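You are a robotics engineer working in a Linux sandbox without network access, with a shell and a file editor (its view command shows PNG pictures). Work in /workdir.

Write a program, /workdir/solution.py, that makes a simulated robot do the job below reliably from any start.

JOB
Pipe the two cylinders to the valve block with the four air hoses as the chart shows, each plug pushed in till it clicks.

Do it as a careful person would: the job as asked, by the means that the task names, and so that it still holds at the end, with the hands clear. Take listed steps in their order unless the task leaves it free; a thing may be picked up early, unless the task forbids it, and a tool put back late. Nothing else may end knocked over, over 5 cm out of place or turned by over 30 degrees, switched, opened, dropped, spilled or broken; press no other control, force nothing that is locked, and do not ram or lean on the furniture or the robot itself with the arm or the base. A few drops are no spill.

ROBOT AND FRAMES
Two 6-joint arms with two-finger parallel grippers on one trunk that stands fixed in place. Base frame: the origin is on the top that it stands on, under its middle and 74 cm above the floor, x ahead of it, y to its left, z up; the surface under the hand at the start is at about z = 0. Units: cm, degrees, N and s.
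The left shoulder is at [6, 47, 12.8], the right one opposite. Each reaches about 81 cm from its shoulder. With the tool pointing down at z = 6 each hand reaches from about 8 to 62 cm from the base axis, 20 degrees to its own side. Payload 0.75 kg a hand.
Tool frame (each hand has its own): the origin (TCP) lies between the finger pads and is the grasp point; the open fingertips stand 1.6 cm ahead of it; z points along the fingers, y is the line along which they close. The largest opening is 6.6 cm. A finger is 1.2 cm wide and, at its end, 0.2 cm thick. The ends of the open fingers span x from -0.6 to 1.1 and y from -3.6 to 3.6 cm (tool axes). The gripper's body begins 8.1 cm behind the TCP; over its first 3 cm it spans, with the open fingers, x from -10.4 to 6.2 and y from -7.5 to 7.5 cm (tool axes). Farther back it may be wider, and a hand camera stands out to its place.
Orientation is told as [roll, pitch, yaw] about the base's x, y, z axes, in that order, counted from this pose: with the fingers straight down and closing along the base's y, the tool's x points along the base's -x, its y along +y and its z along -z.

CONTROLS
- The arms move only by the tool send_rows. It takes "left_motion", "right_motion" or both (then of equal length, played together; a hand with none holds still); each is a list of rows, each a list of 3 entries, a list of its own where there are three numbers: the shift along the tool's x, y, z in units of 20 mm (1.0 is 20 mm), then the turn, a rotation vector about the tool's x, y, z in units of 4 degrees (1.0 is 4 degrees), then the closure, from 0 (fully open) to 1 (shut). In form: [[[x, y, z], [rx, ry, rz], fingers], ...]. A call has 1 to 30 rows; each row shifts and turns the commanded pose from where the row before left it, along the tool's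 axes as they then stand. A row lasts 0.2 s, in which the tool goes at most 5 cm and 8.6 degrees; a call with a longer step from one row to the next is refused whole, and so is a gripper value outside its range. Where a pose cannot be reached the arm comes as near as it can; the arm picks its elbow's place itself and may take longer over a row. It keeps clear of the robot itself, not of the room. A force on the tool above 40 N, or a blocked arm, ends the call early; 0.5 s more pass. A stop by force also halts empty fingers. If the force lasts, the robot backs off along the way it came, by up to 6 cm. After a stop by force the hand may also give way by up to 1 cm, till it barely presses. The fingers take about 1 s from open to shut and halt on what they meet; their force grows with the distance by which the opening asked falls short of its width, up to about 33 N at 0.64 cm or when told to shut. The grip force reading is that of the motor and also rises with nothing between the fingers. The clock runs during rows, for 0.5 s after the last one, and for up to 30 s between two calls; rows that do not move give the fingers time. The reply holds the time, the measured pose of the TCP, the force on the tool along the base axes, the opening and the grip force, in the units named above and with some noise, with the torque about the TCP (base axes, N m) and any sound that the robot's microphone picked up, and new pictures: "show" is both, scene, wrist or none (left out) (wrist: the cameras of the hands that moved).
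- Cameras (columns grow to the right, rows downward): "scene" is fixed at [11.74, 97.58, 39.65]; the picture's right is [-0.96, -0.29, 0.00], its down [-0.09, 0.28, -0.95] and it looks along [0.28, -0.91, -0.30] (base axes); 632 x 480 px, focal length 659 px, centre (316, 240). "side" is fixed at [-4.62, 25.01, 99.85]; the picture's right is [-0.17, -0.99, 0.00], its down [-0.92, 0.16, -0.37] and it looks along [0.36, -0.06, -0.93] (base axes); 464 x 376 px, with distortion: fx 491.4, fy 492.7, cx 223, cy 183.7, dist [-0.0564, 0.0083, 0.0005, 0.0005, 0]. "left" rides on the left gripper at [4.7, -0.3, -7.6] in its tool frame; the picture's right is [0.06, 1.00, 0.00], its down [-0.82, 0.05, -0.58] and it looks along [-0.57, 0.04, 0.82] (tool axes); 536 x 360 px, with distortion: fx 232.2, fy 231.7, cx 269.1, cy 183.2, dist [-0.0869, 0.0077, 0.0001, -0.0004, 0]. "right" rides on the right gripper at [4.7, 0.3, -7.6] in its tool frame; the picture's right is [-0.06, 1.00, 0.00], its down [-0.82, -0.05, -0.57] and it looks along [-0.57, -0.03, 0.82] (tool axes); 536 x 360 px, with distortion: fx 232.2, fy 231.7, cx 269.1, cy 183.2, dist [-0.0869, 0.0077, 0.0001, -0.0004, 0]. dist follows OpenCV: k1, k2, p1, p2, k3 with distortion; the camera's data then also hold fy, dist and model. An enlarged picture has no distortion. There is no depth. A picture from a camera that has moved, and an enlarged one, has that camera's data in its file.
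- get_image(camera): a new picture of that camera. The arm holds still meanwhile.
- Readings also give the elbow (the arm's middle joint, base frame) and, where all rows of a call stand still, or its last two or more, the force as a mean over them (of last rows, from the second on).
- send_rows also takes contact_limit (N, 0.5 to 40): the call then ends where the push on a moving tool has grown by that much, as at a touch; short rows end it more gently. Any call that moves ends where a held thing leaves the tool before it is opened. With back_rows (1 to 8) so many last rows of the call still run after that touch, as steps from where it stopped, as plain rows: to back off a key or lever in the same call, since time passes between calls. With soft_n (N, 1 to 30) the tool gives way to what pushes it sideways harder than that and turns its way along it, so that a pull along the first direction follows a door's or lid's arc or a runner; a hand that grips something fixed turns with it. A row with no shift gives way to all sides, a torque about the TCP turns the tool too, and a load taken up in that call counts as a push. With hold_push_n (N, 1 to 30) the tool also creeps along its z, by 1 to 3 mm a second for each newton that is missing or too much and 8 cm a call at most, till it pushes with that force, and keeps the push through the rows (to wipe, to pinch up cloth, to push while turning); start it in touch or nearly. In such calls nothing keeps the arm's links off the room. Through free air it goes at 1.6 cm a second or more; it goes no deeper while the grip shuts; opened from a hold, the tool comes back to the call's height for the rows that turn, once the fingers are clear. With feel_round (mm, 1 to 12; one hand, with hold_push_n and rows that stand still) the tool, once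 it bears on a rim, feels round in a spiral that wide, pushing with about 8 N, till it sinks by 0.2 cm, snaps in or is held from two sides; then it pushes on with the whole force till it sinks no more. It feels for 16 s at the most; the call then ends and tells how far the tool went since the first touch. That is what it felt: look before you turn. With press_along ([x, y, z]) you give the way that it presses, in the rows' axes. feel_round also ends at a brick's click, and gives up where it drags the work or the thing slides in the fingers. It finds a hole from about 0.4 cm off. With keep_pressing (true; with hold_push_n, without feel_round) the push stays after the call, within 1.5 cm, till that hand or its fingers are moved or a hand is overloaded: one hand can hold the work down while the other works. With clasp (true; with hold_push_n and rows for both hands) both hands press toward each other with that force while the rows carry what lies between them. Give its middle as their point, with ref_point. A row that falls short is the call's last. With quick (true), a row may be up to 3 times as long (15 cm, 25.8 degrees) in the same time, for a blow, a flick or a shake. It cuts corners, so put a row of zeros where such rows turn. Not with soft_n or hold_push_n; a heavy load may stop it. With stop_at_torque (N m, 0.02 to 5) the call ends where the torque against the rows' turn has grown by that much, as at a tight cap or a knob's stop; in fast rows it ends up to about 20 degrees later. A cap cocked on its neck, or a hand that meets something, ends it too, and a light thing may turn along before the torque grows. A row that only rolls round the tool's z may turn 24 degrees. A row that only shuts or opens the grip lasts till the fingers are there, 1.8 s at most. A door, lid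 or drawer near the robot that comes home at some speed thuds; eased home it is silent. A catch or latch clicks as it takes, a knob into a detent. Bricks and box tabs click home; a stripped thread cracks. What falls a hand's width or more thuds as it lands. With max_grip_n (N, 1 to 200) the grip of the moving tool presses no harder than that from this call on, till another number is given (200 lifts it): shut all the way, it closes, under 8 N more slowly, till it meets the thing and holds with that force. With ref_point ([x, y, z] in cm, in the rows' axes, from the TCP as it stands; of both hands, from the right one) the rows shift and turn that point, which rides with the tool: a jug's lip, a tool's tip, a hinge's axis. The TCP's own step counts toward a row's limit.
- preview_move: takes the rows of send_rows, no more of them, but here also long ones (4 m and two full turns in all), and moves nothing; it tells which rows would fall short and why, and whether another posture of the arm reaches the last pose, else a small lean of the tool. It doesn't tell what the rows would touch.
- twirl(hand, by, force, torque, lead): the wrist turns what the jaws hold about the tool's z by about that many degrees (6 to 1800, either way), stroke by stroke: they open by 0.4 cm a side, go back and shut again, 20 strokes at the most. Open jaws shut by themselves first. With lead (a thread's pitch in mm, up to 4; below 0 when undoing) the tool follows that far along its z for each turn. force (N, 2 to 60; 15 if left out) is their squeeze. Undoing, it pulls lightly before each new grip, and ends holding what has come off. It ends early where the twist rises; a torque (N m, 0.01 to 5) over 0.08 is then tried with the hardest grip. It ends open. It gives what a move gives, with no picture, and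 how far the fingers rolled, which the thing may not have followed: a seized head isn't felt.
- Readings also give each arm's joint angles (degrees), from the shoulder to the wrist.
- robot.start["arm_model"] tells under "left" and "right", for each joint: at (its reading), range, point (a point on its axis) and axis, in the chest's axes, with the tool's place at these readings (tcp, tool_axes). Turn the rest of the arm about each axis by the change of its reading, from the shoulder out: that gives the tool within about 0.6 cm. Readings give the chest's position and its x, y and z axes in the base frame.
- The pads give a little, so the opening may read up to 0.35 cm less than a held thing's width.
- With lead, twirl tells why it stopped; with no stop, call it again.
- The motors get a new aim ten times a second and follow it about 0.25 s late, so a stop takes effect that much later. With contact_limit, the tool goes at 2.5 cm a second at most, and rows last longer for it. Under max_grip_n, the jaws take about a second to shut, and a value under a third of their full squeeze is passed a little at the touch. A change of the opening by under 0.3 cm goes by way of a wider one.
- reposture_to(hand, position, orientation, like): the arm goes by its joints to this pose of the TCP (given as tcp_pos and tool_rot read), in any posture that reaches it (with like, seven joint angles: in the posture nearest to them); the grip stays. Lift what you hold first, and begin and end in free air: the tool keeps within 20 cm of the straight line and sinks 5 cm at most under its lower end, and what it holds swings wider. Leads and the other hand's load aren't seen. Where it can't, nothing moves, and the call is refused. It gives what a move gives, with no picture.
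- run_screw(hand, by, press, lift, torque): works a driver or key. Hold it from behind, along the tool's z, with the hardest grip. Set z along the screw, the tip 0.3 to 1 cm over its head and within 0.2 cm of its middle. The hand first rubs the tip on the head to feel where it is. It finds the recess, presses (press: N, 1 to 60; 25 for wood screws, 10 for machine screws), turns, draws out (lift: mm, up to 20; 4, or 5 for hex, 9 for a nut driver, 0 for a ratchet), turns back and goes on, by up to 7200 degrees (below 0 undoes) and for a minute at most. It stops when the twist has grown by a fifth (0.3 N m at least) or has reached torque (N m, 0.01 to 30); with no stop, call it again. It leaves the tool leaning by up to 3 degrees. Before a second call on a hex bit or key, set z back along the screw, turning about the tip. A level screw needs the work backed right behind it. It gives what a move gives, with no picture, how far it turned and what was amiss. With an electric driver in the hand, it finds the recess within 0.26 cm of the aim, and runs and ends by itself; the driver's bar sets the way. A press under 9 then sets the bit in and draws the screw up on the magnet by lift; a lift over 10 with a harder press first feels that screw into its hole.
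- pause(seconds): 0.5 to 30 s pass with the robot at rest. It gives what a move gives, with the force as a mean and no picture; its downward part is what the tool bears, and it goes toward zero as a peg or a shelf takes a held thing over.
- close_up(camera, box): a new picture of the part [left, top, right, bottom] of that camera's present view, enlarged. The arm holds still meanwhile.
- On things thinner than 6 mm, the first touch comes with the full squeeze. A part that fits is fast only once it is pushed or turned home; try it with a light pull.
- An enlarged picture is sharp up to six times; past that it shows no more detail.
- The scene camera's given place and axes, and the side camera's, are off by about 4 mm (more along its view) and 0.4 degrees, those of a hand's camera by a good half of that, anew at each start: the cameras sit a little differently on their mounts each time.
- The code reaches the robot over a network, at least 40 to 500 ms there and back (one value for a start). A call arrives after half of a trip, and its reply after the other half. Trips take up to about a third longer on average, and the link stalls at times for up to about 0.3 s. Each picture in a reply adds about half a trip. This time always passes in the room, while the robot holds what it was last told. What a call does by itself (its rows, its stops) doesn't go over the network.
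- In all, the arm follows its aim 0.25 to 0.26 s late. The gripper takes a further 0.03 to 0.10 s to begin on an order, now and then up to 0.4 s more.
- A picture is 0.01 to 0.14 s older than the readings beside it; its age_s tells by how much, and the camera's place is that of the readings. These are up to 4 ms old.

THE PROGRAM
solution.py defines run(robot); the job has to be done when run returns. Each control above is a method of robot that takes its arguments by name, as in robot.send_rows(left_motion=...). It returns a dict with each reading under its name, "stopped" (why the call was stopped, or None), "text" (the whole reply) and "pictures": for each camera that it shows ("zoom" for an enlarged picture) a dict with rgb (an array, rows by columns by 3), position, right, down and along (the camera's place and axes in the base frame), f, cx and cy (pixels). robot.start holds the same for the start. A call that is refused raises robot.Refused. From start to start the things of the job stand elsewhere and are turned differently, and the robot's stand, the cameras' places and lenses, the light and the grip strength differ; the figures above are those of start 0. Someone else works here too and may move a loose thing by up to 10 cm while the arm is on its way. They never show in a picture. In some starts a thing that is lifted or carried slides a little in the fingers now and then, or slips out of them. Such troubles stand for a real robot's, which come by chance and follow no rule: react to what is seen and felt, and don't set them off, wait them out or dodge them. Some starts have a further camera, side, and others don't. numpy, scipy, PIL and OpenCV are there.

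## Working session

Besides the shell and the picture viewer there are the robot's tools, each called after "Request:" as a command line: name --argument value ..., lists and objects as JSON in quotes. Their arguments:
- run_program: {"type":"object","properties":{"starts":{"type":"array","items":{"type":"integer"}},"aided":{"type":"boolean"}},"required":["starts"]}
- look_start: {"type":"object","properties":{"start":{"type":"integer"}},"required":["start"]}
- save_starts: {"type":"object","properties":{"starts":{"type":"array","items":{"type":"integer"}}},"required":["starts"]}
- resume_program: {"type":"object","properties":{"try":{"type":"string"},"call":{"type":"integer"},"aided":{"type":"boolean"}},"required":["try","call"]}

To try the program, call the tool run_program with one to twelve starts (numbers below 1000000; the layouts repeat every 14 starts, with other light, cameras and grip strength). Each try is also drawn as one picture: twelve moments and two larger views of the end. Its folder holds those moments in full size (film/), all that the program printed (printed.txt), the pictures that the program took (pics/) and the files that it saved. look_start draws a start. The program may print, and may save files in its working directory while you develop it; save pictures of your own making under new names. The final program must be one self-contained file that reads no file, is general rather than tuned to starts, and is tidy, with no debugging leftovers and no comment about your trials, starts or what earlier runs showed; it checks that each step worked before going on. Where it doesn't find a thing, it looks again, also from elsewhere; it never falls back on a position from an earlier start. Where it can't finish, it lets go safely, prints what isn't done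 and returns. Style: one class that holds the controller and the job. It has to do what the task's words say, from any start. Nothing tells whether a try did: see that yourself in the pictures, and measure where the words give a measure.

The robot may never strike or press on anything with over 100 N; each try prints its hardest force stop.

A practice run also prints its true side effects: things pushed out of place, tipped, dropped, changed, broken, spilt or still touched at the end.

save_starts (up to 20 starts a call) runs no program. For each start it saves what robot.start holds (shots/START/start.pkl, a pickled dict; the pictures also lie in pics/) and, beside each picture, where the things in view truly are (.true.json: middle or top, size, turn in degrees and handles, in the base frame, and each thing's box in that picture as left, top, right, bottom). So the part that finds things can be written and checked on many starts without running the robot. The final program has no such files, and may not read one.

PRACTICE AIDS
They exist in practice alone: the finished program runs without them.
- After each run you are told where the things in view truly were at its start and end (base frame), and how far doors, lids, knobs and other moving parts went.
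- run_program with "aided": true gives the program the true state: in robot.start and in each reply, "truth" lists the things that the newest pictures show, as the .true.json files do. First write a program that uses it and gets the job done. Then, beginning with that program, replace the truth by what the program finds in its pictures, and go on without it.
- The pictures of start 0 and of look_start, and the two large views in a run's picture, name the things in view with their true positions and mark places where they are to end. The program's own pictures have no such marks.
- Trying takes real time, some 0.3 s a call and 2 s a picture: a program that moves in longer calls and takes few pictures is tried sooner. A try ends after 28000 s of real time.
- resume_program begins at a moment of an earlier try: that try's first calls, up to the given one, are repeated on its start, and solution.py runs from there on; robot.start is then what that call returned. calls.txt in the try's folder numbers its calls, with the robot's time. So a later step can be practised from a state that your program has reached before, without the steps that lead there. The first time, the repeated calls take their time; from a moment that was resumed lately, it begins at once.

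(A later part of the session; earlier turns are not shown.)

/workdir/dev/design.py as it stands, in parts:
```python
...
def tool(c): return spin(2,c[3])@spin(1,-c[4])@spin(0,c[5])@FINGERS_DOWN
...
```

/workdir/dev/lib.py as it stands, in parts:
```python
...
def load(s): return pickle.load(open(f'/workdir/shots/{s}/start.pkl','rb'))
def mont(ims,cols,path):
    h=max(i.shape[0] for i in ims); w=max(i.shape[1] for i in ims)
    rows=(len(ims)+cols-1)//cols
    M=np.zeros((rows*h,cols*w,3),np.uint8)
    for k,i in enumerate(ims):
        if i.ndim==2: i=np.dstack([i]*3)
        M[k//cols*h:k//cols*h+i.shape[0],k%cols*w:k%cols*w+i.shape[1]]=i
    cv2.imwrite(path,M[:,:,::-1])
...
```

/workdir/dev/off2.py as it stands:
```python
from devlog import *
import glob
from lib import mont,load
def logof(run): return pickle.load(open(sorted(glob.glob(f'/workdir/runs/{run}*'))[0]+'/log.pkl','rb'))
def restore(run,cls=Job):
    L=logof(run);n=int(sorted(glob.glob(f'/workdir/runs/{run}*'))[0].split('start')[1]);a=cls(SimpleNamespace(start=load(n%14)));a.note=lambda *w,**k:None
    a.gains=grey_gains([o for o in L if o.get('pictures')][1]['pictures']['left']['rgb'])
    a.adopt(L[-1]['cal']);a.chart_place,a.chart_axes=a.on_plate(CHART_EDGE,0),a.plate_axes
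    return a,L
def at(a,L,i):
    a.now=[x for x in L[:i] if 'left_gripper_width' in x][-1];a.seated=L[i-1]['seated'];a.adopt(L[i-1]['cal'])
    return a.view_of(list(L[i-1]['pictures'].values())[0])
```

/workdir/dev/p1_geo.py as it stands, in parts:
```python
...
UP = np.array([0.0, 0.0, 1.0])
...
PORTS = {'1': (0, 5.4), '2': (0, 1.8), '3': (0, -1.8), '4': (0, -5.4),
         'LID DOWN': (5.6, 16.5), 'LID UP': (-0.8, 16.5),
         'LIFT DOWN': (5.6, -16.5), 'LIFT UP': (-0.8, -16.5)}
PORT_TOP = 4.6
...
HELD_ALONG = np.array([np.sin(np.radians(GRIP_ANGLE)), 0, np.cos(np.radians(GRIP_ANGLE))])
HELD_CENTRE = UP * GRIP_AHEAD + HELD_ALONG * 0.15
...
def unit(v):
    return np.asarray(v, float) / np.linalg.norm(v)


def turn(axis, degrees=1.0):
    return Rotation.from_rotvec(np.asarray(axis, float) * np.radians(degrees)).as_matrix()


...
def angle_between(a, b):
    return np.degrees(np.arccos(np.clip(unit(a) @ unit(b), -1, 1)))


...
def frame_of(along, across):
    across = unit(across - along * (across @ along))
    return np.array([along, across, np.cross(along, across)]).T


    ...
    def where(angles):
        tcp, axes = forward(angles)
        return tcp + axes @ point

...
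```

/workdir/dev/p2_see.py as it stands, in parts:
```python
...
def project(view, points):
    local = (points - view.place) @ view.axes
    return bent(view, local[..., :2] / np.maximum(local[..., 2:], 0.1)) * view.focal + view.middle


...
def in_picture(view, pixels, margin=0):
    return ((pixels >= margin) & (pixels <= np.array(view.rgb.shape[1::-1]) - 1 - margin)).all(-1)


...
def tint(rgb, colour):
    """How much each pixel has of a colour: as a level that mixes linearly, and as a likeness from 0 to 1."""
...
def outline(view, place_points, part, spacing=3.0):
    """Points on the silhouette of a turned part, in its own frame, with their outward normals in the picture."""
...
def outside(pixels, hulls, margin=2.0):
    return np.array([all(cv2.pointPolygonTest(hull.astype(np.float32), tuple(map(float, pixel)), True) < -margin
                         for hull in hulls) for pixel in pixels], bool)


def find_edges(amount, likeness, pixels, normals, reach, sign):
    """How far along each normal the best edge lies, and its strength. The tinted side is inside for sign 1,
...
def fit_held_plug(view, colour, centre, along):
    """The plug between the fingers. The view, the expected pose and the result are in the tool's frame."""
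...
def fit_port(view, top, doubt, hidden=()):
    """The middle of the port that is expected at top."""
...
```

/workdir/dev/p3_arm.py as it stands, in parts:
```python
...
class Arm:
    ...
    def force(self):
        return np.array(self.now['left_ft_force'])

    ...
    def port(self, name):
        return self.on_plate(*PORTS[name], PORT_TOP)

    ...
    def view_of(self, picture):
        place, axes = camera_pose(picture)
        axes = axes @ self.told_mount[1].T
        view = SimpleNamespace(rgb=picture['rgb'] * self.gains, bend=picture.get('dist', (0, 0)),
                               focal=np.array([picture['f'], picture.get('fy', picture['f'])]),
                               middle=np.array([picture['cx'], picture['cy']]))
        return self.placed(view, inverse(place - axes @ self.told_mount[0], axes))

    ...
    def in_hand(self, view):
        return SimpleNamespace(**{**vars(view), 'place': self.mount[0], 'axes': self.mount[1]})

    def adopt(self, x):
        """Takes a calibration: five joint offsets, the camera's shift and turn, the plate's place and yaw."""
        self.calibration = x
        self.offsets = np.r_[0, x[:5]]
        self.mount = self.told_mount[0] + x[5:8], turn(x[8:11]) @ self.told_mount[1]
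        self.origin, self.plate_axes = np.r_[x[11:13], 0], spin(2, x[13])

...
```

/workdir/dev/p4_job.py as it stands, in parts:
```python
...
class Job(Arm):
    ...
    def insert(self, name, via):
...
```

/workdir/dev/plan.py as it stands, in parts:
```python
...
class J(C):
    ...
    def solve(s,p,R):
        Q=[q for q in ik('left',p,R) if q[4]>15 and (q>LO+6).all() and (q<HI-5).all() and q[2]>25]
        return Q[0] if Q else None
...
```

View /workdir/v/a.png

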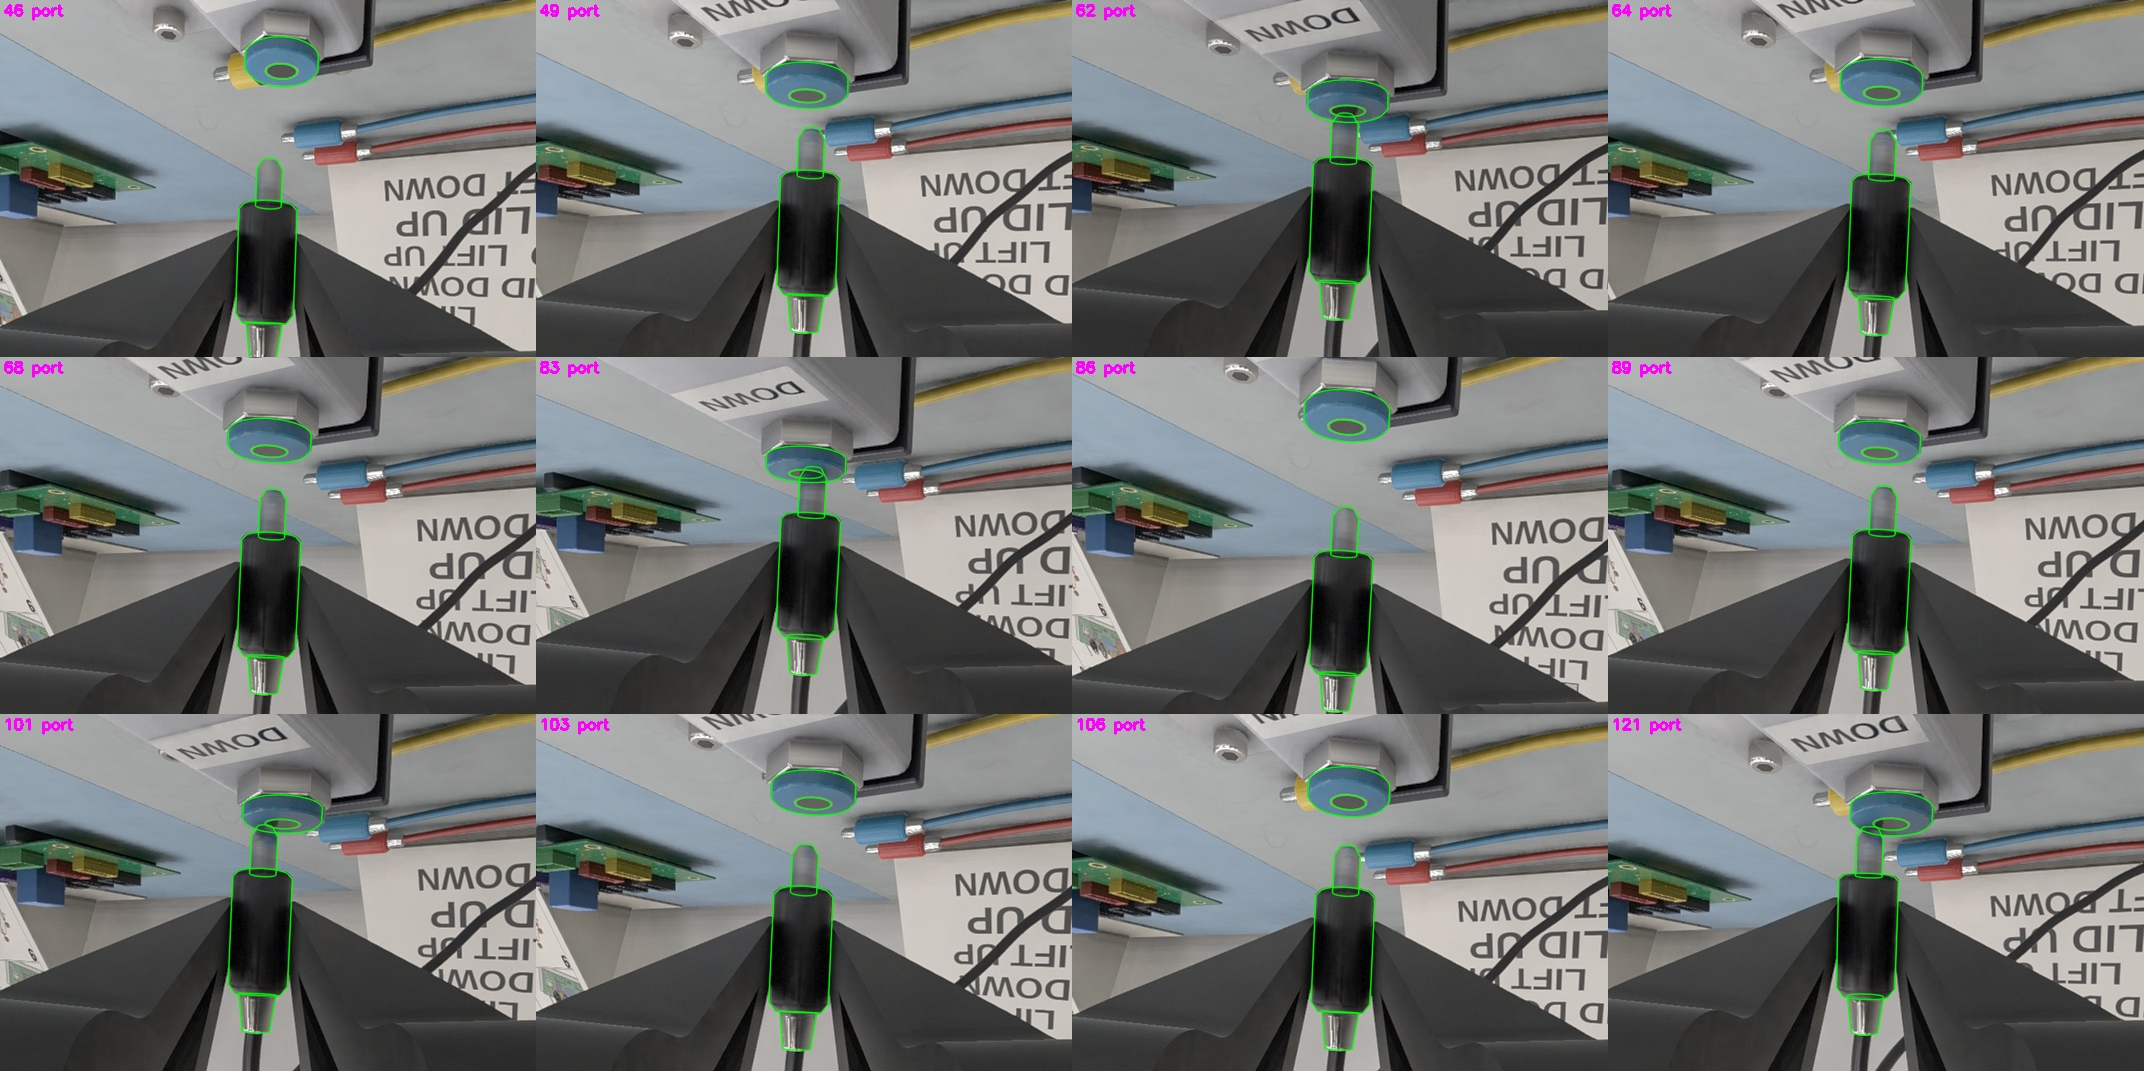

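```bash
cd /workdir/dev; cat > /tmp/a.py <<'E'
import sys;sys.path.insert(0,'/workdir/dev')
from off2 import *
a,L=restore('014')
idx=[i+1 for i,o in enumerate(L) if o['tag'].startswith(('sight_port','check_hold')) and o.get('pictures')]
print(idx)
for i in idx[:3]:
    print([t for t in L[i-1]['truth'] if 'plug' in t['name'] or 'LIFT' in t['name']][:3])
cols={}
for i in idx:
    v=at(a,L,i);P=a.where(HELD_CENTRE)
    tr=sorted([t for t in L[i-1]['truth'] if t['name'].endswith('plug')],key=lambda t:np.linalg.norm(t['centre']-P))[0]
    cols.setdefault(tr['name'].split()[0],[]).append(i)
print(cols)
ims=[]
for c,ii in cols.items():
    i=ii[min(4,len(ii)-1)];v=at(a,L,i)
    ims.append(cv2.resize(np.clip((v.rgb/255)**.7*255,0,255).astype(np.uint8)[20:360,200:340],None,fx=3.5,fy=3.5,interpolation=cv2.INTER_CUBIC))
mont(ims,4,'/workdir/v/a.png')
E
python /tmp/a.py
```

```text
[41, 44, 46, 49, 62, 64, 68, 83, 86, 89, 101, 103, 106, 121, 139, 142, 144, 147, 159, 162, 165, 177, 180, 182, 207, 212, 216, 230, 268, 271, 273, 276, 289, 291, 292, 307, 309, 310, 321, 324, 327, 338, 356, 359, 361, 364, 379, 381, 383, 396, 399, 402, 413, 416, 419, 440, 458, 462, 464, 468, 483, 485, 489, 503, 505, 507, 519, 521, 525, 540, 596, 599, 601, 604, 614, 616, 618, 631, 633, 636, 655, 658, 660, 675, 693, 696, 698, 701, 713, 715, 718, 731, 733, 736, 746, 748, 750, 760, 779, 782, 784, 787, 802, 804, 807, 827, 830, 833, 852, 855, 858, 875, 893, 896, 898, 901, 913, 915, 918, 930, 932, 935, 944, 946, 949, 968, 986, 989, 991, 1008, 1011, 1013, 1016, 1036, 1041, 1044, 1055, 1057, 1060, 1073, 1075, 1078, 1092, 1110, 1113, 1115, 1118, 1126, 1128, 1131, 1141, 1143, 1146, 1159, 1161, 1164, 1185, 1204, 1208, 1210, 1212, 1223, 1225, 1228, 1241, 1243, 1246, 1258, 1260, 1262, 1277, 1296, 1300, 1302, 1305, 1318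, 1320, 1323, 1339, 1342, 1345, 1358, 1360, 1362, 1379, 1399, 1403, 1405, 1408, 1419, 1421, 1424, 1438, 1440, 1443, 1453, 1456, 1459, 1469, 1486, 1490, 1492, 1494, 1506, 1508, 1512, 1526, 1528, 1531, 1545, 1548, 1551, 1558, 1576, 1579, 1581, 1584, 1596, 1598, 1600, 1608, 1610, 1613, 1624, 1626, 1628, 1641, 1661, 1665, 1667, 1670, 1688, 1691, 1696, 1704, 1706, 1710, 1722, 1725, 1727, 1739, 1756, 1760, 1762, 1765, 1773, 1775, 1778, 1790, 1792, 1795, 1807, 1809, 1811, 1822, 1839, 1843, 1845, 1848, 1857, 1859, 1862, 1873, 1875, 1877, 1890, 1892, 1894, 1907]
[{'name': 'blue hose plug', 'centre': [48.5, 36.0, 0.6], 'size': [1.3, 1.3, 4.4], 'yaw': -180.0, 'tilt': 90, 'foot_top_z': [-0.1, 1.4]}, {'name': 'blue hose plug', 'centre': [48.5, -6.0, 0.6], 'size': [1.3, 1.3, 4.4], 'yaw': 0.0, 'tilt': 90, 'foot_top_z': [-0.1, 1.4]}, {'name': 'yellow hose plug', 'centre': [41.0, 36.4, 0.6], 'size': [1.3, 1.3, 4.4], 'yaw': 0.0, 'tilt': 90, 'foot_top_z': [-0.1, 1.4]}]
[{'name': 'blue hose plug', 'centre': [48.6, 36.1, 0.7], 'size': [1.3, 1.3, 4.4], 'yaw': 8.0, 'tilt': 90, 'foot_top_z': [0.0, 1.3]}, {'name': 'blue hose plug', 'centre': [48.4, -5.9, 0.7], 'size': [1.3, 1.3, 4.4], 'yaw': 2.0, 'tilt': 90, 'foot_top_z': [0.0, 1.3]}, {'name': 'yellow hose plug', 'centre': [41.0, 36.4, 0.6], 'size': [1.3, 1.3, 4.4], 'yaw': 0.0, 'tilt': 90, 'foot_top_z': [-0.1, 1.4]}]
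[{'name': 'blue hose plug', 'centre': [48.6, 36.1, 0.7], 'size': [1.3, 1.3, 4.4], 'yaw': 179.0, 'tilt': 90, 'foot_top_z': [0.0, 1.3]}, {'name': 'blue hose plug', 'centre': [48.4, -5.9, 0.7], 'size': [1.3, 1.3, 4.4], 'yaw': 1.0, 'tilt': 90, 'foot_top_z': [0.0, 1.3]}, {'name': 'yellow hose plug', 'centre': [41.0, 36.4, 0.6], 'size': [1.3, 1.3, 4.4], 'yaw': 0.0, 'tilt': 90, 'foot_top_z': [-0.1, 1.4]}]
{'black': [41, 44, 46, 49, 62, 64, 68, 83, 86, 89, 101, 103, 106, 121, 139, 142, 144, 147, 159, 162, 165, 177, 180, 182, 207, 212, 216, 230], 'yellow': [268, 271, 273, 276, 289, 291, 292, 307, 309, 310, 321, 324, 327, 338, 356, 359, 361, 364, 379, 381, 383, 396, 399, 402, 413, 416, 419, 440, 458, 462, 464, 468, 483, 485, 489, 503, 505, 507, 519, 521, 525, 540, 1110, 1113, 1115, 1118, 1126, 1128, 1131, 1141, 1143, 1146, 1159, 1161, 1164, 1185, 1204, 1208, 1210, 1212, 1223, 1225, 1228, 1241, 1243, 1246, 1258, 1260, 1262, 1277, 1296, 1300, 1302, 1305, 1318, 1320, 1323, 1339, 1342, 1345, 1358, 1360, 1362, 1379], 'blue': [596, 599, 601, 604, 614, 616, 618, 631, 633, 636, 655, 658, 660, 675, 693, 696, 698, 701, 713, 715, 718, 731, 733, 736, 746, 748, 750, 760, 779, 782, 784, 787, 802, 804, 807, 827, 830, 833, 852, 855, 858, 875, 1661, 1665, 1667, 1670, 1688, 1691, 1696, 1704, 1706, 1710, 1722, 1725, 1727, 1739, 1756, 1760, 1762, 1765, 1773, 1775, 1778, 1790, 1792, 1795, 1807, 1809, 1811, 1822, 1839, 1843, 1845, 1848, 1857, 1859, 1862, 1873, 1875, 1877, 1890, 1892, 1894, 1907], 'red': [893, 896, 898, 901, 913, 915, 918, 930, 932, 935, 944, 946, 949, 968, 986, 989, 991, 1008, 1011, 1013, 1016, 1036, 1041, 1044, 1055, 1057, 1060, 1073, 1075, 1078, 1092, 1399, 1403, 1405, 1408, 1419, 1421, 1424, 1438, 1440, 1443, 1453, 1456, 1459, 1469, 1486, 1490, 1492, 1494, 1506, 1508, 1512, 1526, 1528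, 1531, 1545, 1548, 1551, 1558, 1576, 1579, 1581, 1584, 1596, 1598, 1600, 1608, 1610, 1613, 1624, 1626, 1628, 1641]}
```

View /workdir/v/a.png

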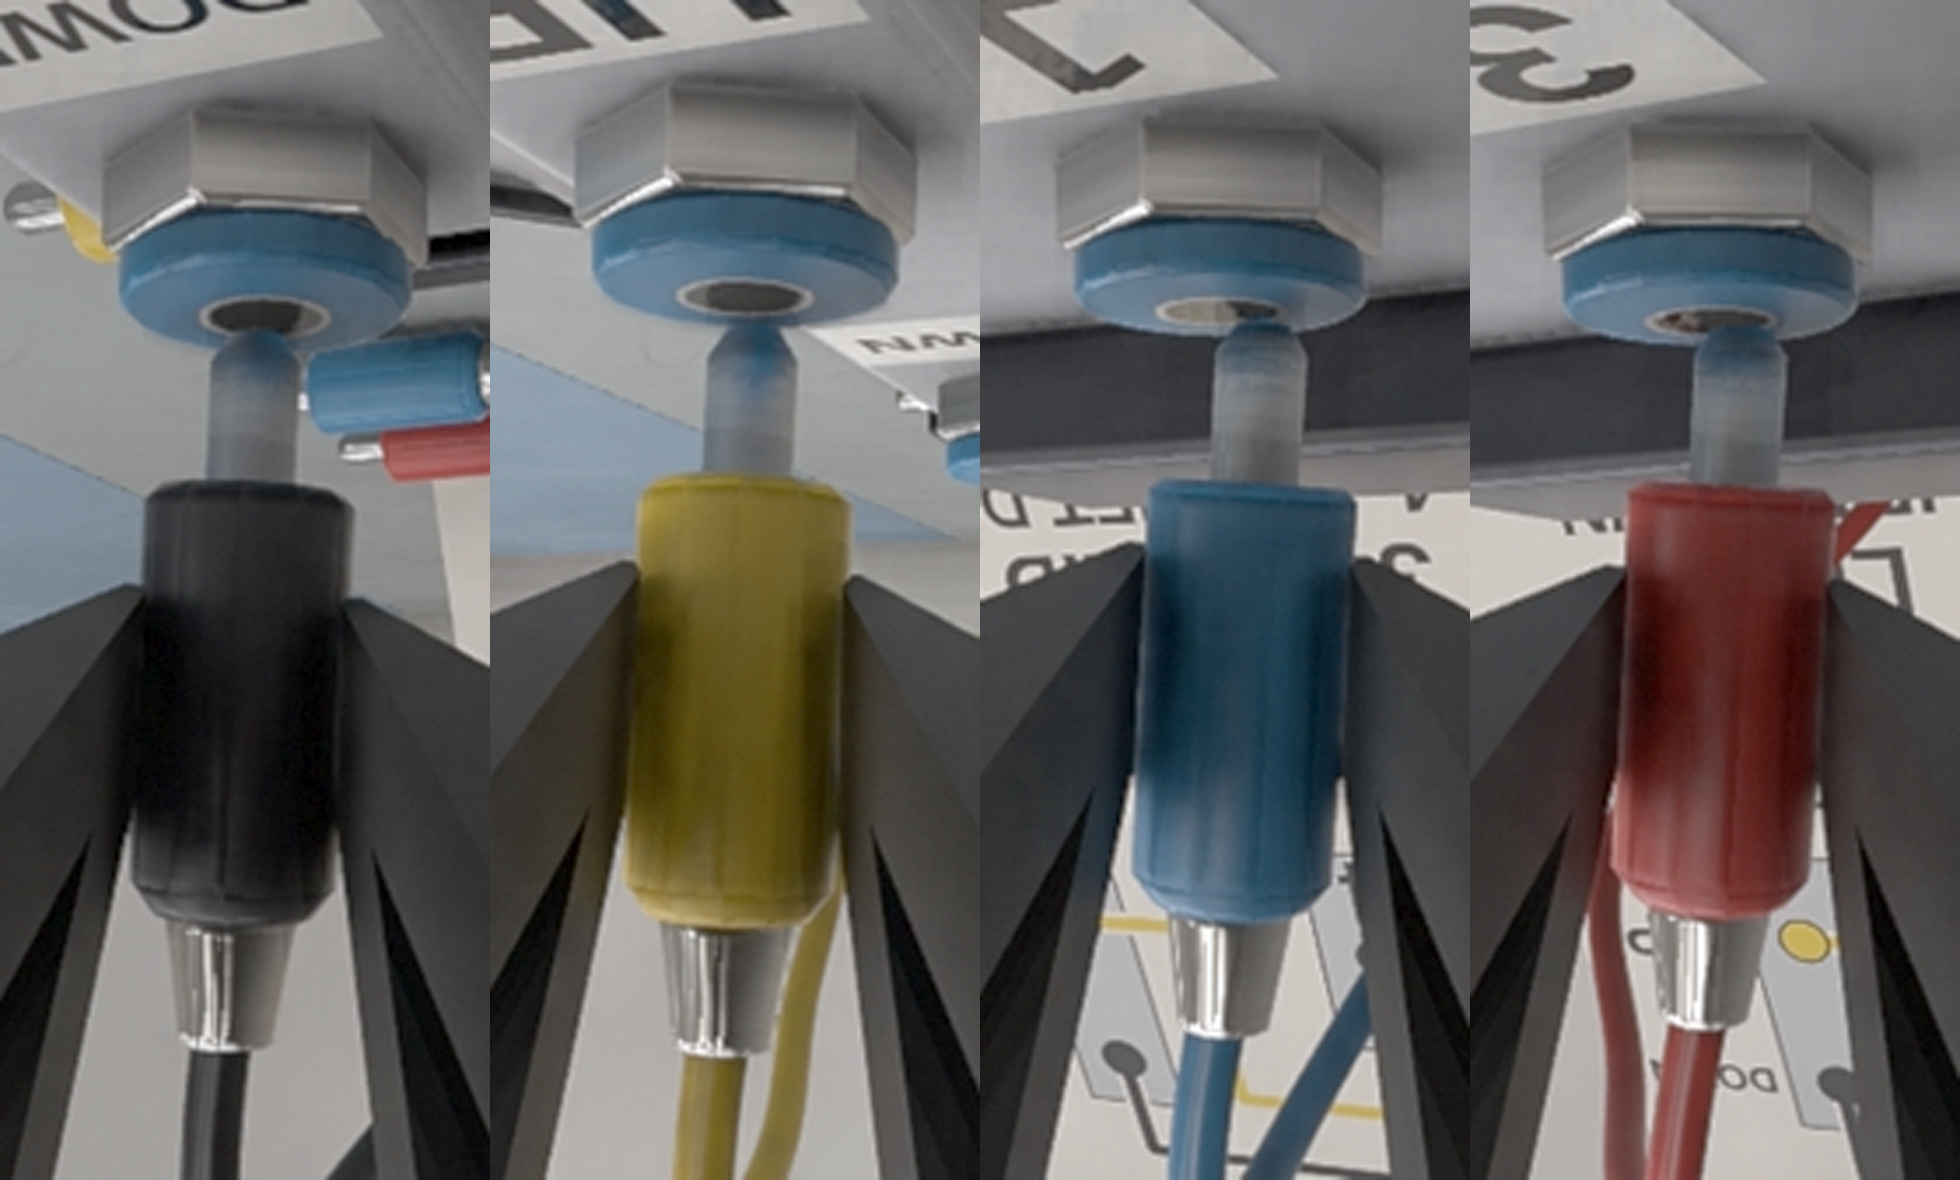

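```bash
cd /workdir/dev; cat > /tmp/a.py <<'E'
import sys;sys.path.insert(0,'/workdir/dev')
from off2 import *
a,L=restore('014')
seen={}
for i,o in enumerate(L):
    for t in o.get('truth') or []:
        if 'hose' not in t['name']: seen.setdefault((t['name'],str(t['centre'])),(i,t))
for k,(i,t) in seen.items(): print(i,str(t)[:260])
idx=[i+1 for i,o in enumerate(L) if o['tag'].startswith(('sight_port','check_hold','measure_lying')) and o.get('pictures')]
D=[]
for i in idx:
    v=at(a,L,i);P=a.where(HELD_CENTRE)
    tr=sorted([t for t in L[i-1]['truth'] if t['name'].endswith('plug')],key=lambda t:np.linalg.norm(t['centre']-P))[0]
    pic=list(L[i-1]['pictures'].values())[0]
    D.append(dict(i=i,tag=L[i-1]['tag'],pic=pic,tr=tr,cal=L[i-1]['cal'],w=a.now['left_gripper_width'],F=a.force()))
pickle.dump((D,a.gains),open('/tmp/D14.pkl','wb'))
print(L[45]['text'][:1500])
E
python /tmp/a.py | cut -c1-270 | head -70
```

```text
0 {'name': 'power converter', 'centre': [30.8, -37.2, 1.8], 'size': [1.6, 2.7, 2.6], 'yaw': -90.0, 'tilt': 0, 'foot_top_z': [0.5, 3.1]}
0 {'name': 'terminal plug', 'centre': [24.8, -34.0, 1.7], 'size': [3.2, 1.5, 2.4], 'yaw': -90.0, 'tilt': 0, 'foot_top_z': [0.5, 2.9]}
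0 {'name': 'logic card', 'centre': [30.8, -32.4, 2.3], 'size': [0.7, 3.4, 3.5], 'yaw': -90.0, 'tilt': 0, 'foot_top_z': [0.5, 4.0]}
0 {'name': 'plug-in relay', 'centre': [36.8, -37.2, 2.0], 'size': [1.3, 2.9, 3.0], 'yaw': -90.0, 'tilt': 0, 'foot_top_z': [0.5, 3.5]}
44 {'name': 'red fuse', 'centre': [30.8, -22.8, 1.9], 'size': [0.9, 2.9, 2.7], 'yaw': -90.0, 'tilt': 0, 'foot_top_z': [0.5, 3.2]}
44 {'name': 'plug-in relay', 'centre': [36.8, -22.8, 2.0], 'size': [1.3, 2.9, 3.0], 'yaw': -90.0, 'tilt': 0, 'foot_top_z': [0.5, 3.5]}
127 {'name': 'air line chart', 'centre': [63.5, 13.8, 13.3], 'size': [42.0, 19.3, 26.5], 'yaw': -90.0, 'tilt': 0, 'foot_top_z': [0.0, 26.5]}
244 {'name': 'plug-in relay', 'centre': [36.8, -27.6, 2.0], 'size': [1.3, 2.9, 3.0], 'yaw': -90.0, 'tilt': 0, 'foot_top_z': [0.5, 3.5]}
244 {'name': 'yellow fuse', 'centre': [30.8, -27.6, 1.9], 'size': [0.9, 2.9, 2.7], 'yaw': -90.0, 'tilt': 0, 'foot_top_z': [0.5, 3.2]}
2.04 times; it has an f, cx and cy of its own
```

```bash
cd /workdir/dev; cat > model_ba.py <<'E'
import sys;sys.path.insert(0,'/workdir/dev')
from off2 import *
import p2_see
D,gains=pickle.load(open('/tmp/D14.pkl','rb'))
a=Job(SimpleNamespace(start=load(7)));a.gains=gains
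names='b1s b1r b2s R b3s b4s b4r p0r p1s pr f0r f1s f1r c0r c1s cr c2s mr tip'.split()
m=np.array([1.2,.55,1.1,.635,-1.2,-1.4,.5,.15,2.0,.28,.4,-2.2,.3,.75,-.08,.81,-.32,.35,2.2])
def model(m):
    b1s,b1r,b2s,R,b3s,b4s,b4r,p0r,p1s,pr,f0r,f1s,f1r,c0r,c1s,cr,c2s,mr,tip=m
    return [((b1s,b1r),(b2s,R),(b3s,R),(b4s,b4r)),((b4s,f0r),(f1s,f1r)),((tip,p0r),(p1s,pr),(b1s,pr)),((0,c0r),(c1s,cr),(c2s,cr)),((0,mr),)]
A=np.linspace(0,2*np.pi,48,endpoint=False)
def dist(view,c,F,x,prof,edges):
    P=np.vstack([np.c_[np.full(48,s),r*np.cos(A),r*np.sin(A)] for s,r in prof])
    px=project(view,c+(x[:3]+P@turn([0,x[3],x[4]]).T)@F.T)
    h=px[cv2.convexHull(px.astype(np.float32),returnPoints=False).ravel()]
    s=np.roll(h,-1,0)-h;n=s[:,::-1]*[1,-1];ok=np.linalg.norm(n,axis=1)>.05;n=n[ok]/np.linalg.norm(n[ok],axis=1)[:,None]
    return (edges@n.T-(h[ok]*n).sum(1)).max(1)
def edges_of(view,colour,parts,c,F,x,hidden=()):
    amount,likeness=tint(view.rgb,colour);grey=view.rgb.mean(-1);covers=list(hidden);out=[]
    pl=lambda p:c+(x[:3]+p@turn([0,x[3],x[4]]).T)@F.T
    for prof,sign,w in parts:
        pts,nr,hull=outline(view,pl,prof);px=project(view,pl(pts))
        off,st=find_edges(amount if sign else grey,likeness,px,nr,2.5,sign)
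        sh=in_picture(view,px,4)&outside(px,hidden if sign else covers)
        out.append((px+nr*off[:,None],st*sh*w));covers.append(hull)
    return out,covers[len(hidden):]
items=[]
for d in D:
    if not d['tag'].startswith('sight_port'): continue
    T=np.array(d['tr']['centre'])-[28.3,15,0];name=min(PORTS,key=lambda k:np.linalg.norm(T[:2]-PORTS[k]))
    if T[2]<7.15 or abs(d['F']).max()>6: continue
    a.adopt(d['cal']);v=a.view_of(d['pic']);vh=a.in_hand(v);col=d['tr']['name'].split()[0]
    M=model(m);p2_see.BARREL,p2_see.FERRULE,p2_see.PIN,p2_see.COLLAR,p2_see.MOUTH=M
    f=fit_held_plug(vh,col,HELD_CENTRE,HELD_ALONG);g=fit_port(v,a.port(name),.3,f.hulls)
    if f.support<.3 or g.support<.6: continue
    items.append(SimpleNamespace(i=d['i'],v=v,vh=vh,col=col,name=name,c=f.centre,F=frame_of(f.along,np.eye(3)[1]),x=np.zeros(5),top=a.port(name),G=frame_of(UP,np.cross(UP,a.port(name)-v.place)),y=np.zeros(5),
      rel=a.plate_axes@(T-[*PORTS[name],PORT_TOP]),tilt=d['tr']['tilt']))
    items[-1].y[:3]=(g.centre-a.port(name))@items[-1].G
print(len(items))
items=items[::2]
m0=m.copy();prior=np.full(len(m),.05);prior[[0,18,11]]=.03
for it in range(6):
    M=model(m);H=np.diag(1/prior**2);g=(m-m0)/prior**2;back=[]
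    for k in items:
        e1,hulls=edges_of(k.vh,k.col,((M[0],1,1),(M[1],0,.5),(M[2],0,.5)),k.c,k.F,k.x)
        e2,_=edges_of(k.v,'blue',((M[3],1,1),(M[4],-1,1)),k.top,k.G,k.y,hulls);E=e1+e2
        def geo(z):
            x,y=z[:5],z[5:10];c=k.v.tool[0]+k.v.tool[1]@(k.c+k.F@x[:3]);al=k.v.tool[1]@k.F@turn([0,x[3],x[4]])[:,0]
            return c-(k.top+k.G@y[:3])-k.rel,angle_between(al,-UP)-k.tilt,al
        def res(z):
            x,y,M=z[:5],z[5:10],model(z[10:])
            r=[dist(k.vh,k.c,k.F,x,M[j],E[j][0]) for j in range(3)]+[dist(k.v,k.top,k.G,y,M[j],E[j][0]) for j in (3,4)]
            dc,dt,_=geo(z)
            return np.r_[np.concatenate(r),dc/.05,dt/(.6 if k.tilt>2 else 1.5),y[:3]/.15,y[3:]/.3]
        z=np.r_[k.x,k.y,m];r=res(z);w=np.concatenate([e[1] for e in E]);n=len(w)
        W=np.r_[np.sqrt(w/(1+(r[:n]/.5)**2))/.9,np.ones(len(r)-n)]
        J=np.array([(res(z+d)-r)*1e3 for d in np.eye(len(z))/1e3]).T*W[:,None];rw=r*W
        Hh=J.T@J;gg=J.T@rw;Ai=np.linalg.inv(Hh[:10,:10]);B=Hh[:10,10:]
        H+=Hh[10:,10:]-B.T@Ai@B;g+=gg[10:]-B.T@Ai@gg[:10];back.append((Ai,B,gg[:10]))
        k.last=geo(z),[np.sqrt((e[1]*np.minimum(rr,1)**2).sum()/(e[1].sum()+1e-6)) for e,rr in zip(E,np.split(abs(r[:n]),np.cumsum([len(e[1]) for e in E])[:-1]))]
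    dm=-np.linalg.solve(H,g);m=m+dm
    for k,(Ai,B,gg) in zip(items,back):
        dz=-Ai@(gg+B@dm);k.x=k.x+dz[:5];k.y=k.y+dz[5:]
    print(' '.join(f'{n}={v:.3f}' for n,v in zip(names,m)))
for k in items[::2]: print(k.i,k.col,k.name,k.last[0][0],round(k.last[0][1],1),k.tilt,k.last[0][2][:2]*57,'port',k.G@k.y[:3],np.array(k.last[1]))
E
time python model_ba.py
```

```text
138
b1s=1.245 b1r=0.549 b2s=1.154 R=0.631 b3s=-1.148 b4s=-1.333 b4r=0.497 p0r=0.190 p1s=2.058 pr=0.274 f0r=0.405 f1s=-2.137 f1r=0.297 c0r=0.751 c1s=-0.055 cr=0.820 c2s=-0.300 mr=0.389 tip=2.237
b1s=1.223 b1r=0.552 b2s=1.133 R=0.633 b3s=-1.175 b4s=-1.369 b4r=0.492 p0r=0.193 p1s=1.997 pr=0.272 f0r=0.409 f1s=-2.173 f1r=0.295 c0r=0.738 c1s=-0.060 cr=0.826 c2s=-0.298 mr=0.393 tip=2.209
b1s=1.230 b1r=0.554 b2s=1.141 R=0.633 b3s=-1.166 b4s=-1.364 b4r=0.487 p0r=0.189 p1s=1.960 pr=0.271 f0r=0.410 f1s=-2.166 f1r=0.293 c0r=0.729 c1s=-0.061 cr=0.827 c2s=-0.297 mr=0.394 tip=2.212
b1s=1.232 b1r=0.554 b2s=1.145 R=0.632 b3s=-1.162 b4s=-1.361 b4r=0.485 p0r=0.177 p1s=1.963 pr=0.271 f0r=0.410 f1s=-2.163 f1r=0.292 c0r=0.724 c1s=-0.061 cr=0.828 c2s=-0.297 mr=0.395 tip=2.212
b1s=1.234 b1r=0.554 b2s=1.147 R=0.632 b3s=-1.160 b4s=-1.359 b4r=0.485 p0r=0.165 p1s=1.969 pr=0.270 f0r=0.411 f1s=-2.161 f1r=0.291 c0r=0.720 c1s=-0.061 cr=0.828 c2s=-0.297 mr=0.395 tip=2.212
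b1s=1.236 b1r=0.554 b2s=1.149 R=0.632 b3s=-1.158 b4s=-1.357 b4r=0.484 p0r=0.153 p1s=1.977 pr=0.270 f0r=0.411 f1s=-2.159 f1r=0.291 c0r=0.717 c1s=-0.060 cr=0.828 c2s=-0.297 mr=0.395 tip=2.211
46 black LIFT DOWN [0.   0.01 0.01] -0.2 4 [-3.53  1.46] port [ 0.12  0.06 -0.01] [0.38 0.2  0.48 0.48 0.15]
86 black LIFT DOWN [-0.03 -0.02 -0.07] -0.0 3 [-2.81  0.92] port [ 0.16  0.04 -0.01] [0.38 0.4  0.55 0.38 0.23]
144 black LIFT DOWN [ 0.    0.01 -0.01] -0.1 4 [-3.63  1.46] port [ 0.15  0.03 -0.04] [0.34 0.21 0.51 0.34 0.17]
180 black LIFT DOWN [ 0.03 -0.02 -0.01] -0.4 3 [ 1.71 -1.9 ] port [ 0.15 -0.01 -0.04] [0.53 0.52 0.48 0.68 0.92]
273 yellow LIFT UP [-0.   -0.01 -0.04] -0.4 1 [ 0.42 -0.39] port [ 0.13  0.01 -0.01] [0.42 0.2  0.47 0.36 0.21]
309 yellow LIFT UP [-0.04 -0.05 -0.02] 0.1 1 [-0.75  0.79] port [0.11 0.04 0.02] [0.4  0.33 0.4  0.37 0.26]
361 yellow LIFT UP [-0.03 -0.02  0.  ] -0.1 1 [-0.76  0.41] port [0.1  0.03 0.03] [0.44 0.29 0.53 0.4  0.18]
399 yellow LIFT UP [-0.02 -0.05  0.01] 0.4 2 [-1.04  2.09] port [0.15 0.01 0.01] [0.41 0.33 0.53 0.36 0.22]
464 yellow LIFT UP [ 0.   -0.   -0.01] -0.4 1 [-0.18 -0.56] port [0.13 0.   0.03] [0.39 0.18 0.48 0.33 0.18]
507 yellow LIFT UP [ 0.01  0.01 -0.04] 0.4 0 [-0.08  0.38] port [0.13 0.02 0.01] [0.39 0.24 0.44 0.39 0.23]
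604 blue 1 [ 0.03 -0.02  0.  ] -0.3 4 [-2.    3.06] port [ 0.13 -0.06  0.04] [0.5  0.31 0.56 0.38 0.27]
658 blue 1 [0.02 0.01 0.03] 1.1 2 [ 2.45 -1.84] port [ 0.05 -0.02  0.03] [0.46 0.56 0.54 0.47 0.28]
718 blue 1 [-0.01  0.02 -0.02] -0.1 3 [-0.81  2.77] port [ 0.11 -0.02  0.04] [0.43 0.25 0.56 0.37 0.19]
750 blue 1 [-0.01 -0.03 -0.03] -0.0 4 [-3.42  1.95] port [ 0.12 -0.05  0.03] [0.47 0.31 0.58 0.37 0.27]
833 blue 1 [-0.01  0.05  0.  ] -0.3 2 [-1.44  0.86] port [ 0.05 -0.09 -0.03] [0.43 0.62 0.59 0.59 0.38]
932 red 3 [ 0.05 -0.05  0.02] -0.2 8 [-7.01  3.28] port [ 0.16 -0.06  0.02] [0.58 0.29 0.6  0.44 0.3 ]
991 red 3 [-0.02 -0.06 -0.04] -0.7 24 [-22.52   0.33] port [-0.04 -0.02 -0.04] [0.53 0.33 0.92 0.61 0.31]
1057 red 3 [-0.03  0.   -0.02] 0.1 18 [-16.56   6.24] port [ 0.12  0.   -0.01] [0.36 0.45 0.63 0.33 0.22]
1128 yellow 2 [ 0.01  0.06 -0.07] -0.0 8 [-7.4   2.75] port [ 0.14 -0.03  0.04] [0.41 0.34 0.54 0.44 0.21]
1164 yellow 2 [-0.02  0.03 -0.04] 0.0 7 [-6.2   3.16] port [ 0.04 -0.09 -0.03] [0.5  0.58 0.55 0.66 0.26]
1243 yellow 2 [ 0.05 -0.01 -0.02] -0.2 10 [-7.93  5.54] port [ 0.16 -0.06  0.03] [0.63 0.63 0.73 0.49 0.29]
1405 red LID UP [ 0.08 -0.   -0.02] -0.0 1 [-0.41 -0.9 ] port [0.12 0.02 0.02] [0.45 0.69 0.48 0.37 0.16]
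1424 red LID UP [ 0.06 -0.   -0.01] 0.4 1 [-0.72  1.23] port [0.07 0.01 0.03] [0.62 0.25 0.61 0.42 0.21]
1469 red LID UP [ 0.07 -0.02  0.04] -0.2 24 [-1.88 22.92] port [ 0.03 -0.03  0.01] [0.55 0.51 0.67 0.39 0.16]
1512 red LID UP [ 0.01  0.   -0.05] 0.6 1 [-1.54 -0.4 ] port [0.11 0.03 0.02] [0.47 0.78 0.63 0.49 0.19]
1548 red LID UP [ 0.03  0.01 -0.01] 0.1 18 [  0.97 -17.7 ] port [0.09 0.05 0.05] [0.53 0.78 0.62 0.49 0.24]
1596 red LID UP [ 0.11 -0.01  0.  ] 0.6 2 [-2.19  1.45] port [0.11 0.04 0.07] [0.42 0.62 0.51 0.4  0.19]
1610 red LID UP [ 0.05  0.01 -0.07] -0.1 4 [-1.31  3.61] port [0.13 0.03 0.05] [0.37 0.66 0.51 0.41 0.2 ]
1667 blue LID DOWN [ 0.11  0.49 -0.5 ] 0.6 173 [-1.27 -6.25] port [ 0.03 -0.49 -0.82] [0.9  0.88 0.91 0.86 0.9 ]
1765 blue LID DOWN [ 0.   -0.02 -0.03] 0.2 3 [-2.24  2.24] port [ 0.1  -0.   -0.06] [0.37 0.36 0.61 0.42 0.23]
1790 blue LID DOWN [ 0.07  0.01 -0.04] 0.1 5 [-0.41  5.06] port [ 0.09  0.02 -0.02] [0.46 0.61 0.55 0.43 0.25]
1809 blue LID DOWN [ 0.05 -0.02 -0.05] -0.1 6 [1.74 5.54] port [ 0.08 -0.01 -0.05] [0.48 0.7  0.51 0.42 0.2 ]
1848 blue LID DOWN [ 0.05  0.01 -0.06] 0.2 3 [-0.46  3.16] port [ 0.09  0.03 -0.03] [0.67 0.31 0.59 0.46 0.26]
1873 blue LID DOWN [ 0.05 -0.01 -0.05] -0.0 2 [-0.46  1.92] port [ 0.08 -0.01 -0.02] [0.63 0.63 0.55 0.45 0.24]
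1894 blue LID DOWN [ 0.04 -0.   -0.  ] -1.2 2 [-0.32 -0.74] port [0.11 0.04 0.  ] [0.61 0.51 0.6  0.47 0.26]
real	2m0.937s
user	1m50.522s
sys	0m4.284s
```

```bash
cd /workdir/dev; python - <<'E'
import re
s=open('p1_geo.py').read()
s=re.sub(r'BARREL = .*','BARREL = ((1.235, 0.555), (1.15, 0.632), (-1.16, 0.632), (-1.36, 0.485))',s)
s=re.sub(r'\nPIN = .*','\nPIN = ((2.21, 0.15), (1.98, 0.27), (1.235, 0.27))',s)
s=re.sub(r'FERRULE = .*','FERRULE = ((-1.36, 0.41), (-2.16, 0.29))',s)
s=re.sub(r'COLLAR = .*','COLLAR = ((0, 0.72), (-0.06, 0.828), (-0.3, 0.828))',s)
s=re.sub(r'MOUTH = .*','MOUTH = ((0, 0.395),)',s)
open('p1_geo.py','w').write(s)
E
cat > t_model.py <<'E'
import sys;sys.path.insert(0,'/workdir/dev')
from off2 import *
D,gains=pickle.load(open('/tmp/D14.pkl','rb'))
a=Job(SimpleNamespace(start=load(7)));a.gains=gains
out=[]
for d in D:
    a.adopt(d['cal']);v=a.view_of(d['pic']);vh=a.in_hand(v);col=d['tr']['name'].split()[0]
    T=np.array(d['tr']['centre'])-[28.3,15,0]
    if d['tag'].startswith('measure'):
        continue
    if not d['tag'].startswith('sight_port') or T[2]<6.5 or d['tr']['tilt']>30: continue
    name=min(PORTS,key=lambda k:np.linalg.norm(T[:2]-PORTS[k]))
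    f=fit_held_plug(vh,col,HELD_CENTRE,HELD_ALONG);g=fit_port(v,a.port(name),.4,f.hulls)
    c=v.tool[0]+v.tool[1]@f.centre;al=v.tool[1]@f.along
    rel=a.plate_axes@(T-[*PORTS[name],PORT_TOP]);h=unit((g.centre-v.place)*(1-UP));B=np.array([h,np.cross(UP,h),UP])
    out.append((d['i'],col,name,B@(c-g.centre-rel),angle_between(al,-UP)-d['tr']['tilt'],f.support,g.support,B@(g.centre-a.port(name)),T[2],d['tr']['tilt'],B@(c+al*2.2-g.centre),d['F']))
for key in sorted({(o[1],o[2]) for o in out}):
  for lo,hi in ((6.5,7.1),(7.1,7.8),(7.8,12)):
    S=[o for o in out if o[1:3]==key and lo<=o[8]<hi]
    if not S: continue
    E=np.array([np.r_[o[3],o[4],o[7]] for o in S]);print(key,lo,len(S),np.median(E,0),E.std(0),np.round(np.median([o[5:7] for o in S],0),2))
pickle.dump(out,open('/tmp/out.pkl','wb'))
E
time python t_model.py
```

```text
('black', 'LIFT DOWN') 6.5 6 [-0.01 -0.01 -0.05 -0.85  0.1   0.09 -0.04] [0.08 0.03 0.03 4.43 0.03 0.01 0.01] [0.44 0.76]
('black', 'LIFT DOWN') 7.1 10 [ 0.02 -0.01  0.03 -0.99  0.11  0.08 -0.06] [0.04 0.03 0.04 1.06 0.04 0.03 0.03] [0.45 1.  ]
('black', 'LIFT DOWN') 7.8 6 [ 0.04  0.01 -0.   -1.4   0.12  0.09 -0.03] [0.1  0.02 0.04 6.48 0.07 0.03 0.01] [0.42 0.94]
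('blue', '1') 6.5 7 [ 0.06 -0.02 -0.01 -0.93  0.11 -0.    0.04] [0.07 0.03 0.03 1.   0.03 0.02 0.01] [0.75 0.76]
('blue', '1') 7.1 13 [-0.02  0.01 -0.   -0.68  0.15  0.    0.02] [0.15 0.03 0.02 0.92 0.12 0.04 0.02] [0.75 0.97]
('blue', '1') 7.8 11 [ 0.01  0.02  0.   -0.69  0.15  0.    0.02] [0.04 0.03 0.03 1.19 0.04 0.03 0.02] [0.71 0.98]
('blue', 'LID DOWN') 7.1 16 [-0.02  0.05 -0.03  0.1  -0.02  0.09 -0.02] [0.04 0.03 0.03 0.74 0.02 0.01 0.01] [0.55 0.93]
('blue', 'LID DOWN') 7.8 8 [ 0.01  0.05 -0.03 -0.43 -0.    0.09 -0.03] [0.04 0.03 0.03 1.67 0.02 0.02 0.02] [0.52 0.93]
('red', '3') 6.5 8 [-0.03 -0.    0.03 -1.25  0.14  0.03  0.01] [0.12 0.03 0.02 2.08 0.05 0.04 0.04] [0.63 0.78]
('red', '3') 7.1 8 [-0.05  0.    0.03 -1.22  0.16  0.03 -0.02] [0.1  0.03 0.03 1.22 0.08 0.05 0.05] [0.61 0.89]
('red', '3') 7.8 7 [-0.04  0.   -0.02 -0.5   0.17 -0.   -0.  ] [0.12 0.03 0.03 7.01 0.09 0.03 0.02] [0.58 0.95]
('red', 'LID UP') 6.5 3 [ 0.01  0.05  0.   -0.8   0.01  0.09  0.01] [0.07 0.02 0.08 0.82 0.08 0.02 0.02] [0.54 0.96]
('red', 'LID UP') 7.1 20 [-0.01  0.05 -0.    0.56 -0.05  0.1   0.01] [0.07 0.03 0.04 1.6  0.06 0.03 0.02] [0.57 0.96]
('red', 'LID UP') 7.8 13 [-0.05  0.06 -0.01  0.47 -0.02  0.11  0.03] [0.04 0.03 0.04 1.63 0.04 0.02 0.02] [0.56 0.96]
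('yellow', '2') 6.5 10 [ 0.07 -0.01  0.04 -1.82  0.1  -0.    0.04] [0.22 0.03 0.11 3.07 0.16 0.04 0.04] [0.8  0.55]
('yellow', '2') 7.1 10 [ 0.   -0.01  0.01 -1.23  0.1  -0.02  0.01] [0.22 0.05 0.05 0.93 0.18 0.04 0.04] [0.73 0.71]
('yellow', '2') 7.8 12 [ 0.01 -0.01  0.   -1.51  0.13  0.    0.02] [1.26 0.15 0.05 1.68 1.29 0.13 0.05] [0.72 0.9 ]
('yellow', 'LIFT UP') 6.5 11 [-0.03  0.03 -0.03 -0.14  0.12  0.05  0.  ] [0.02 0.03 0.01 0.33 0.01 0.01 0.01] [0.78 0.87]
('yellow', 'LIFT UP') 7.1 18 [-0.04  0.   -0.   -0.02  0.13  0.07  0.  ] [0.03 0.03 0.03 0.32 0.01 0.01 0.01] [0.75 1.  ]
('yellow', 'LIFT UP') 7.8 6 [-0.02 -0.01  0.01 -0.11  0.16  0.07  0.  ] [0.03 0.02 0.04 0.26 0.01 0.01 0.01] [0.78 0.99]
real	1m6.408s
user	0m56.083s
sys	0m5.053s
```

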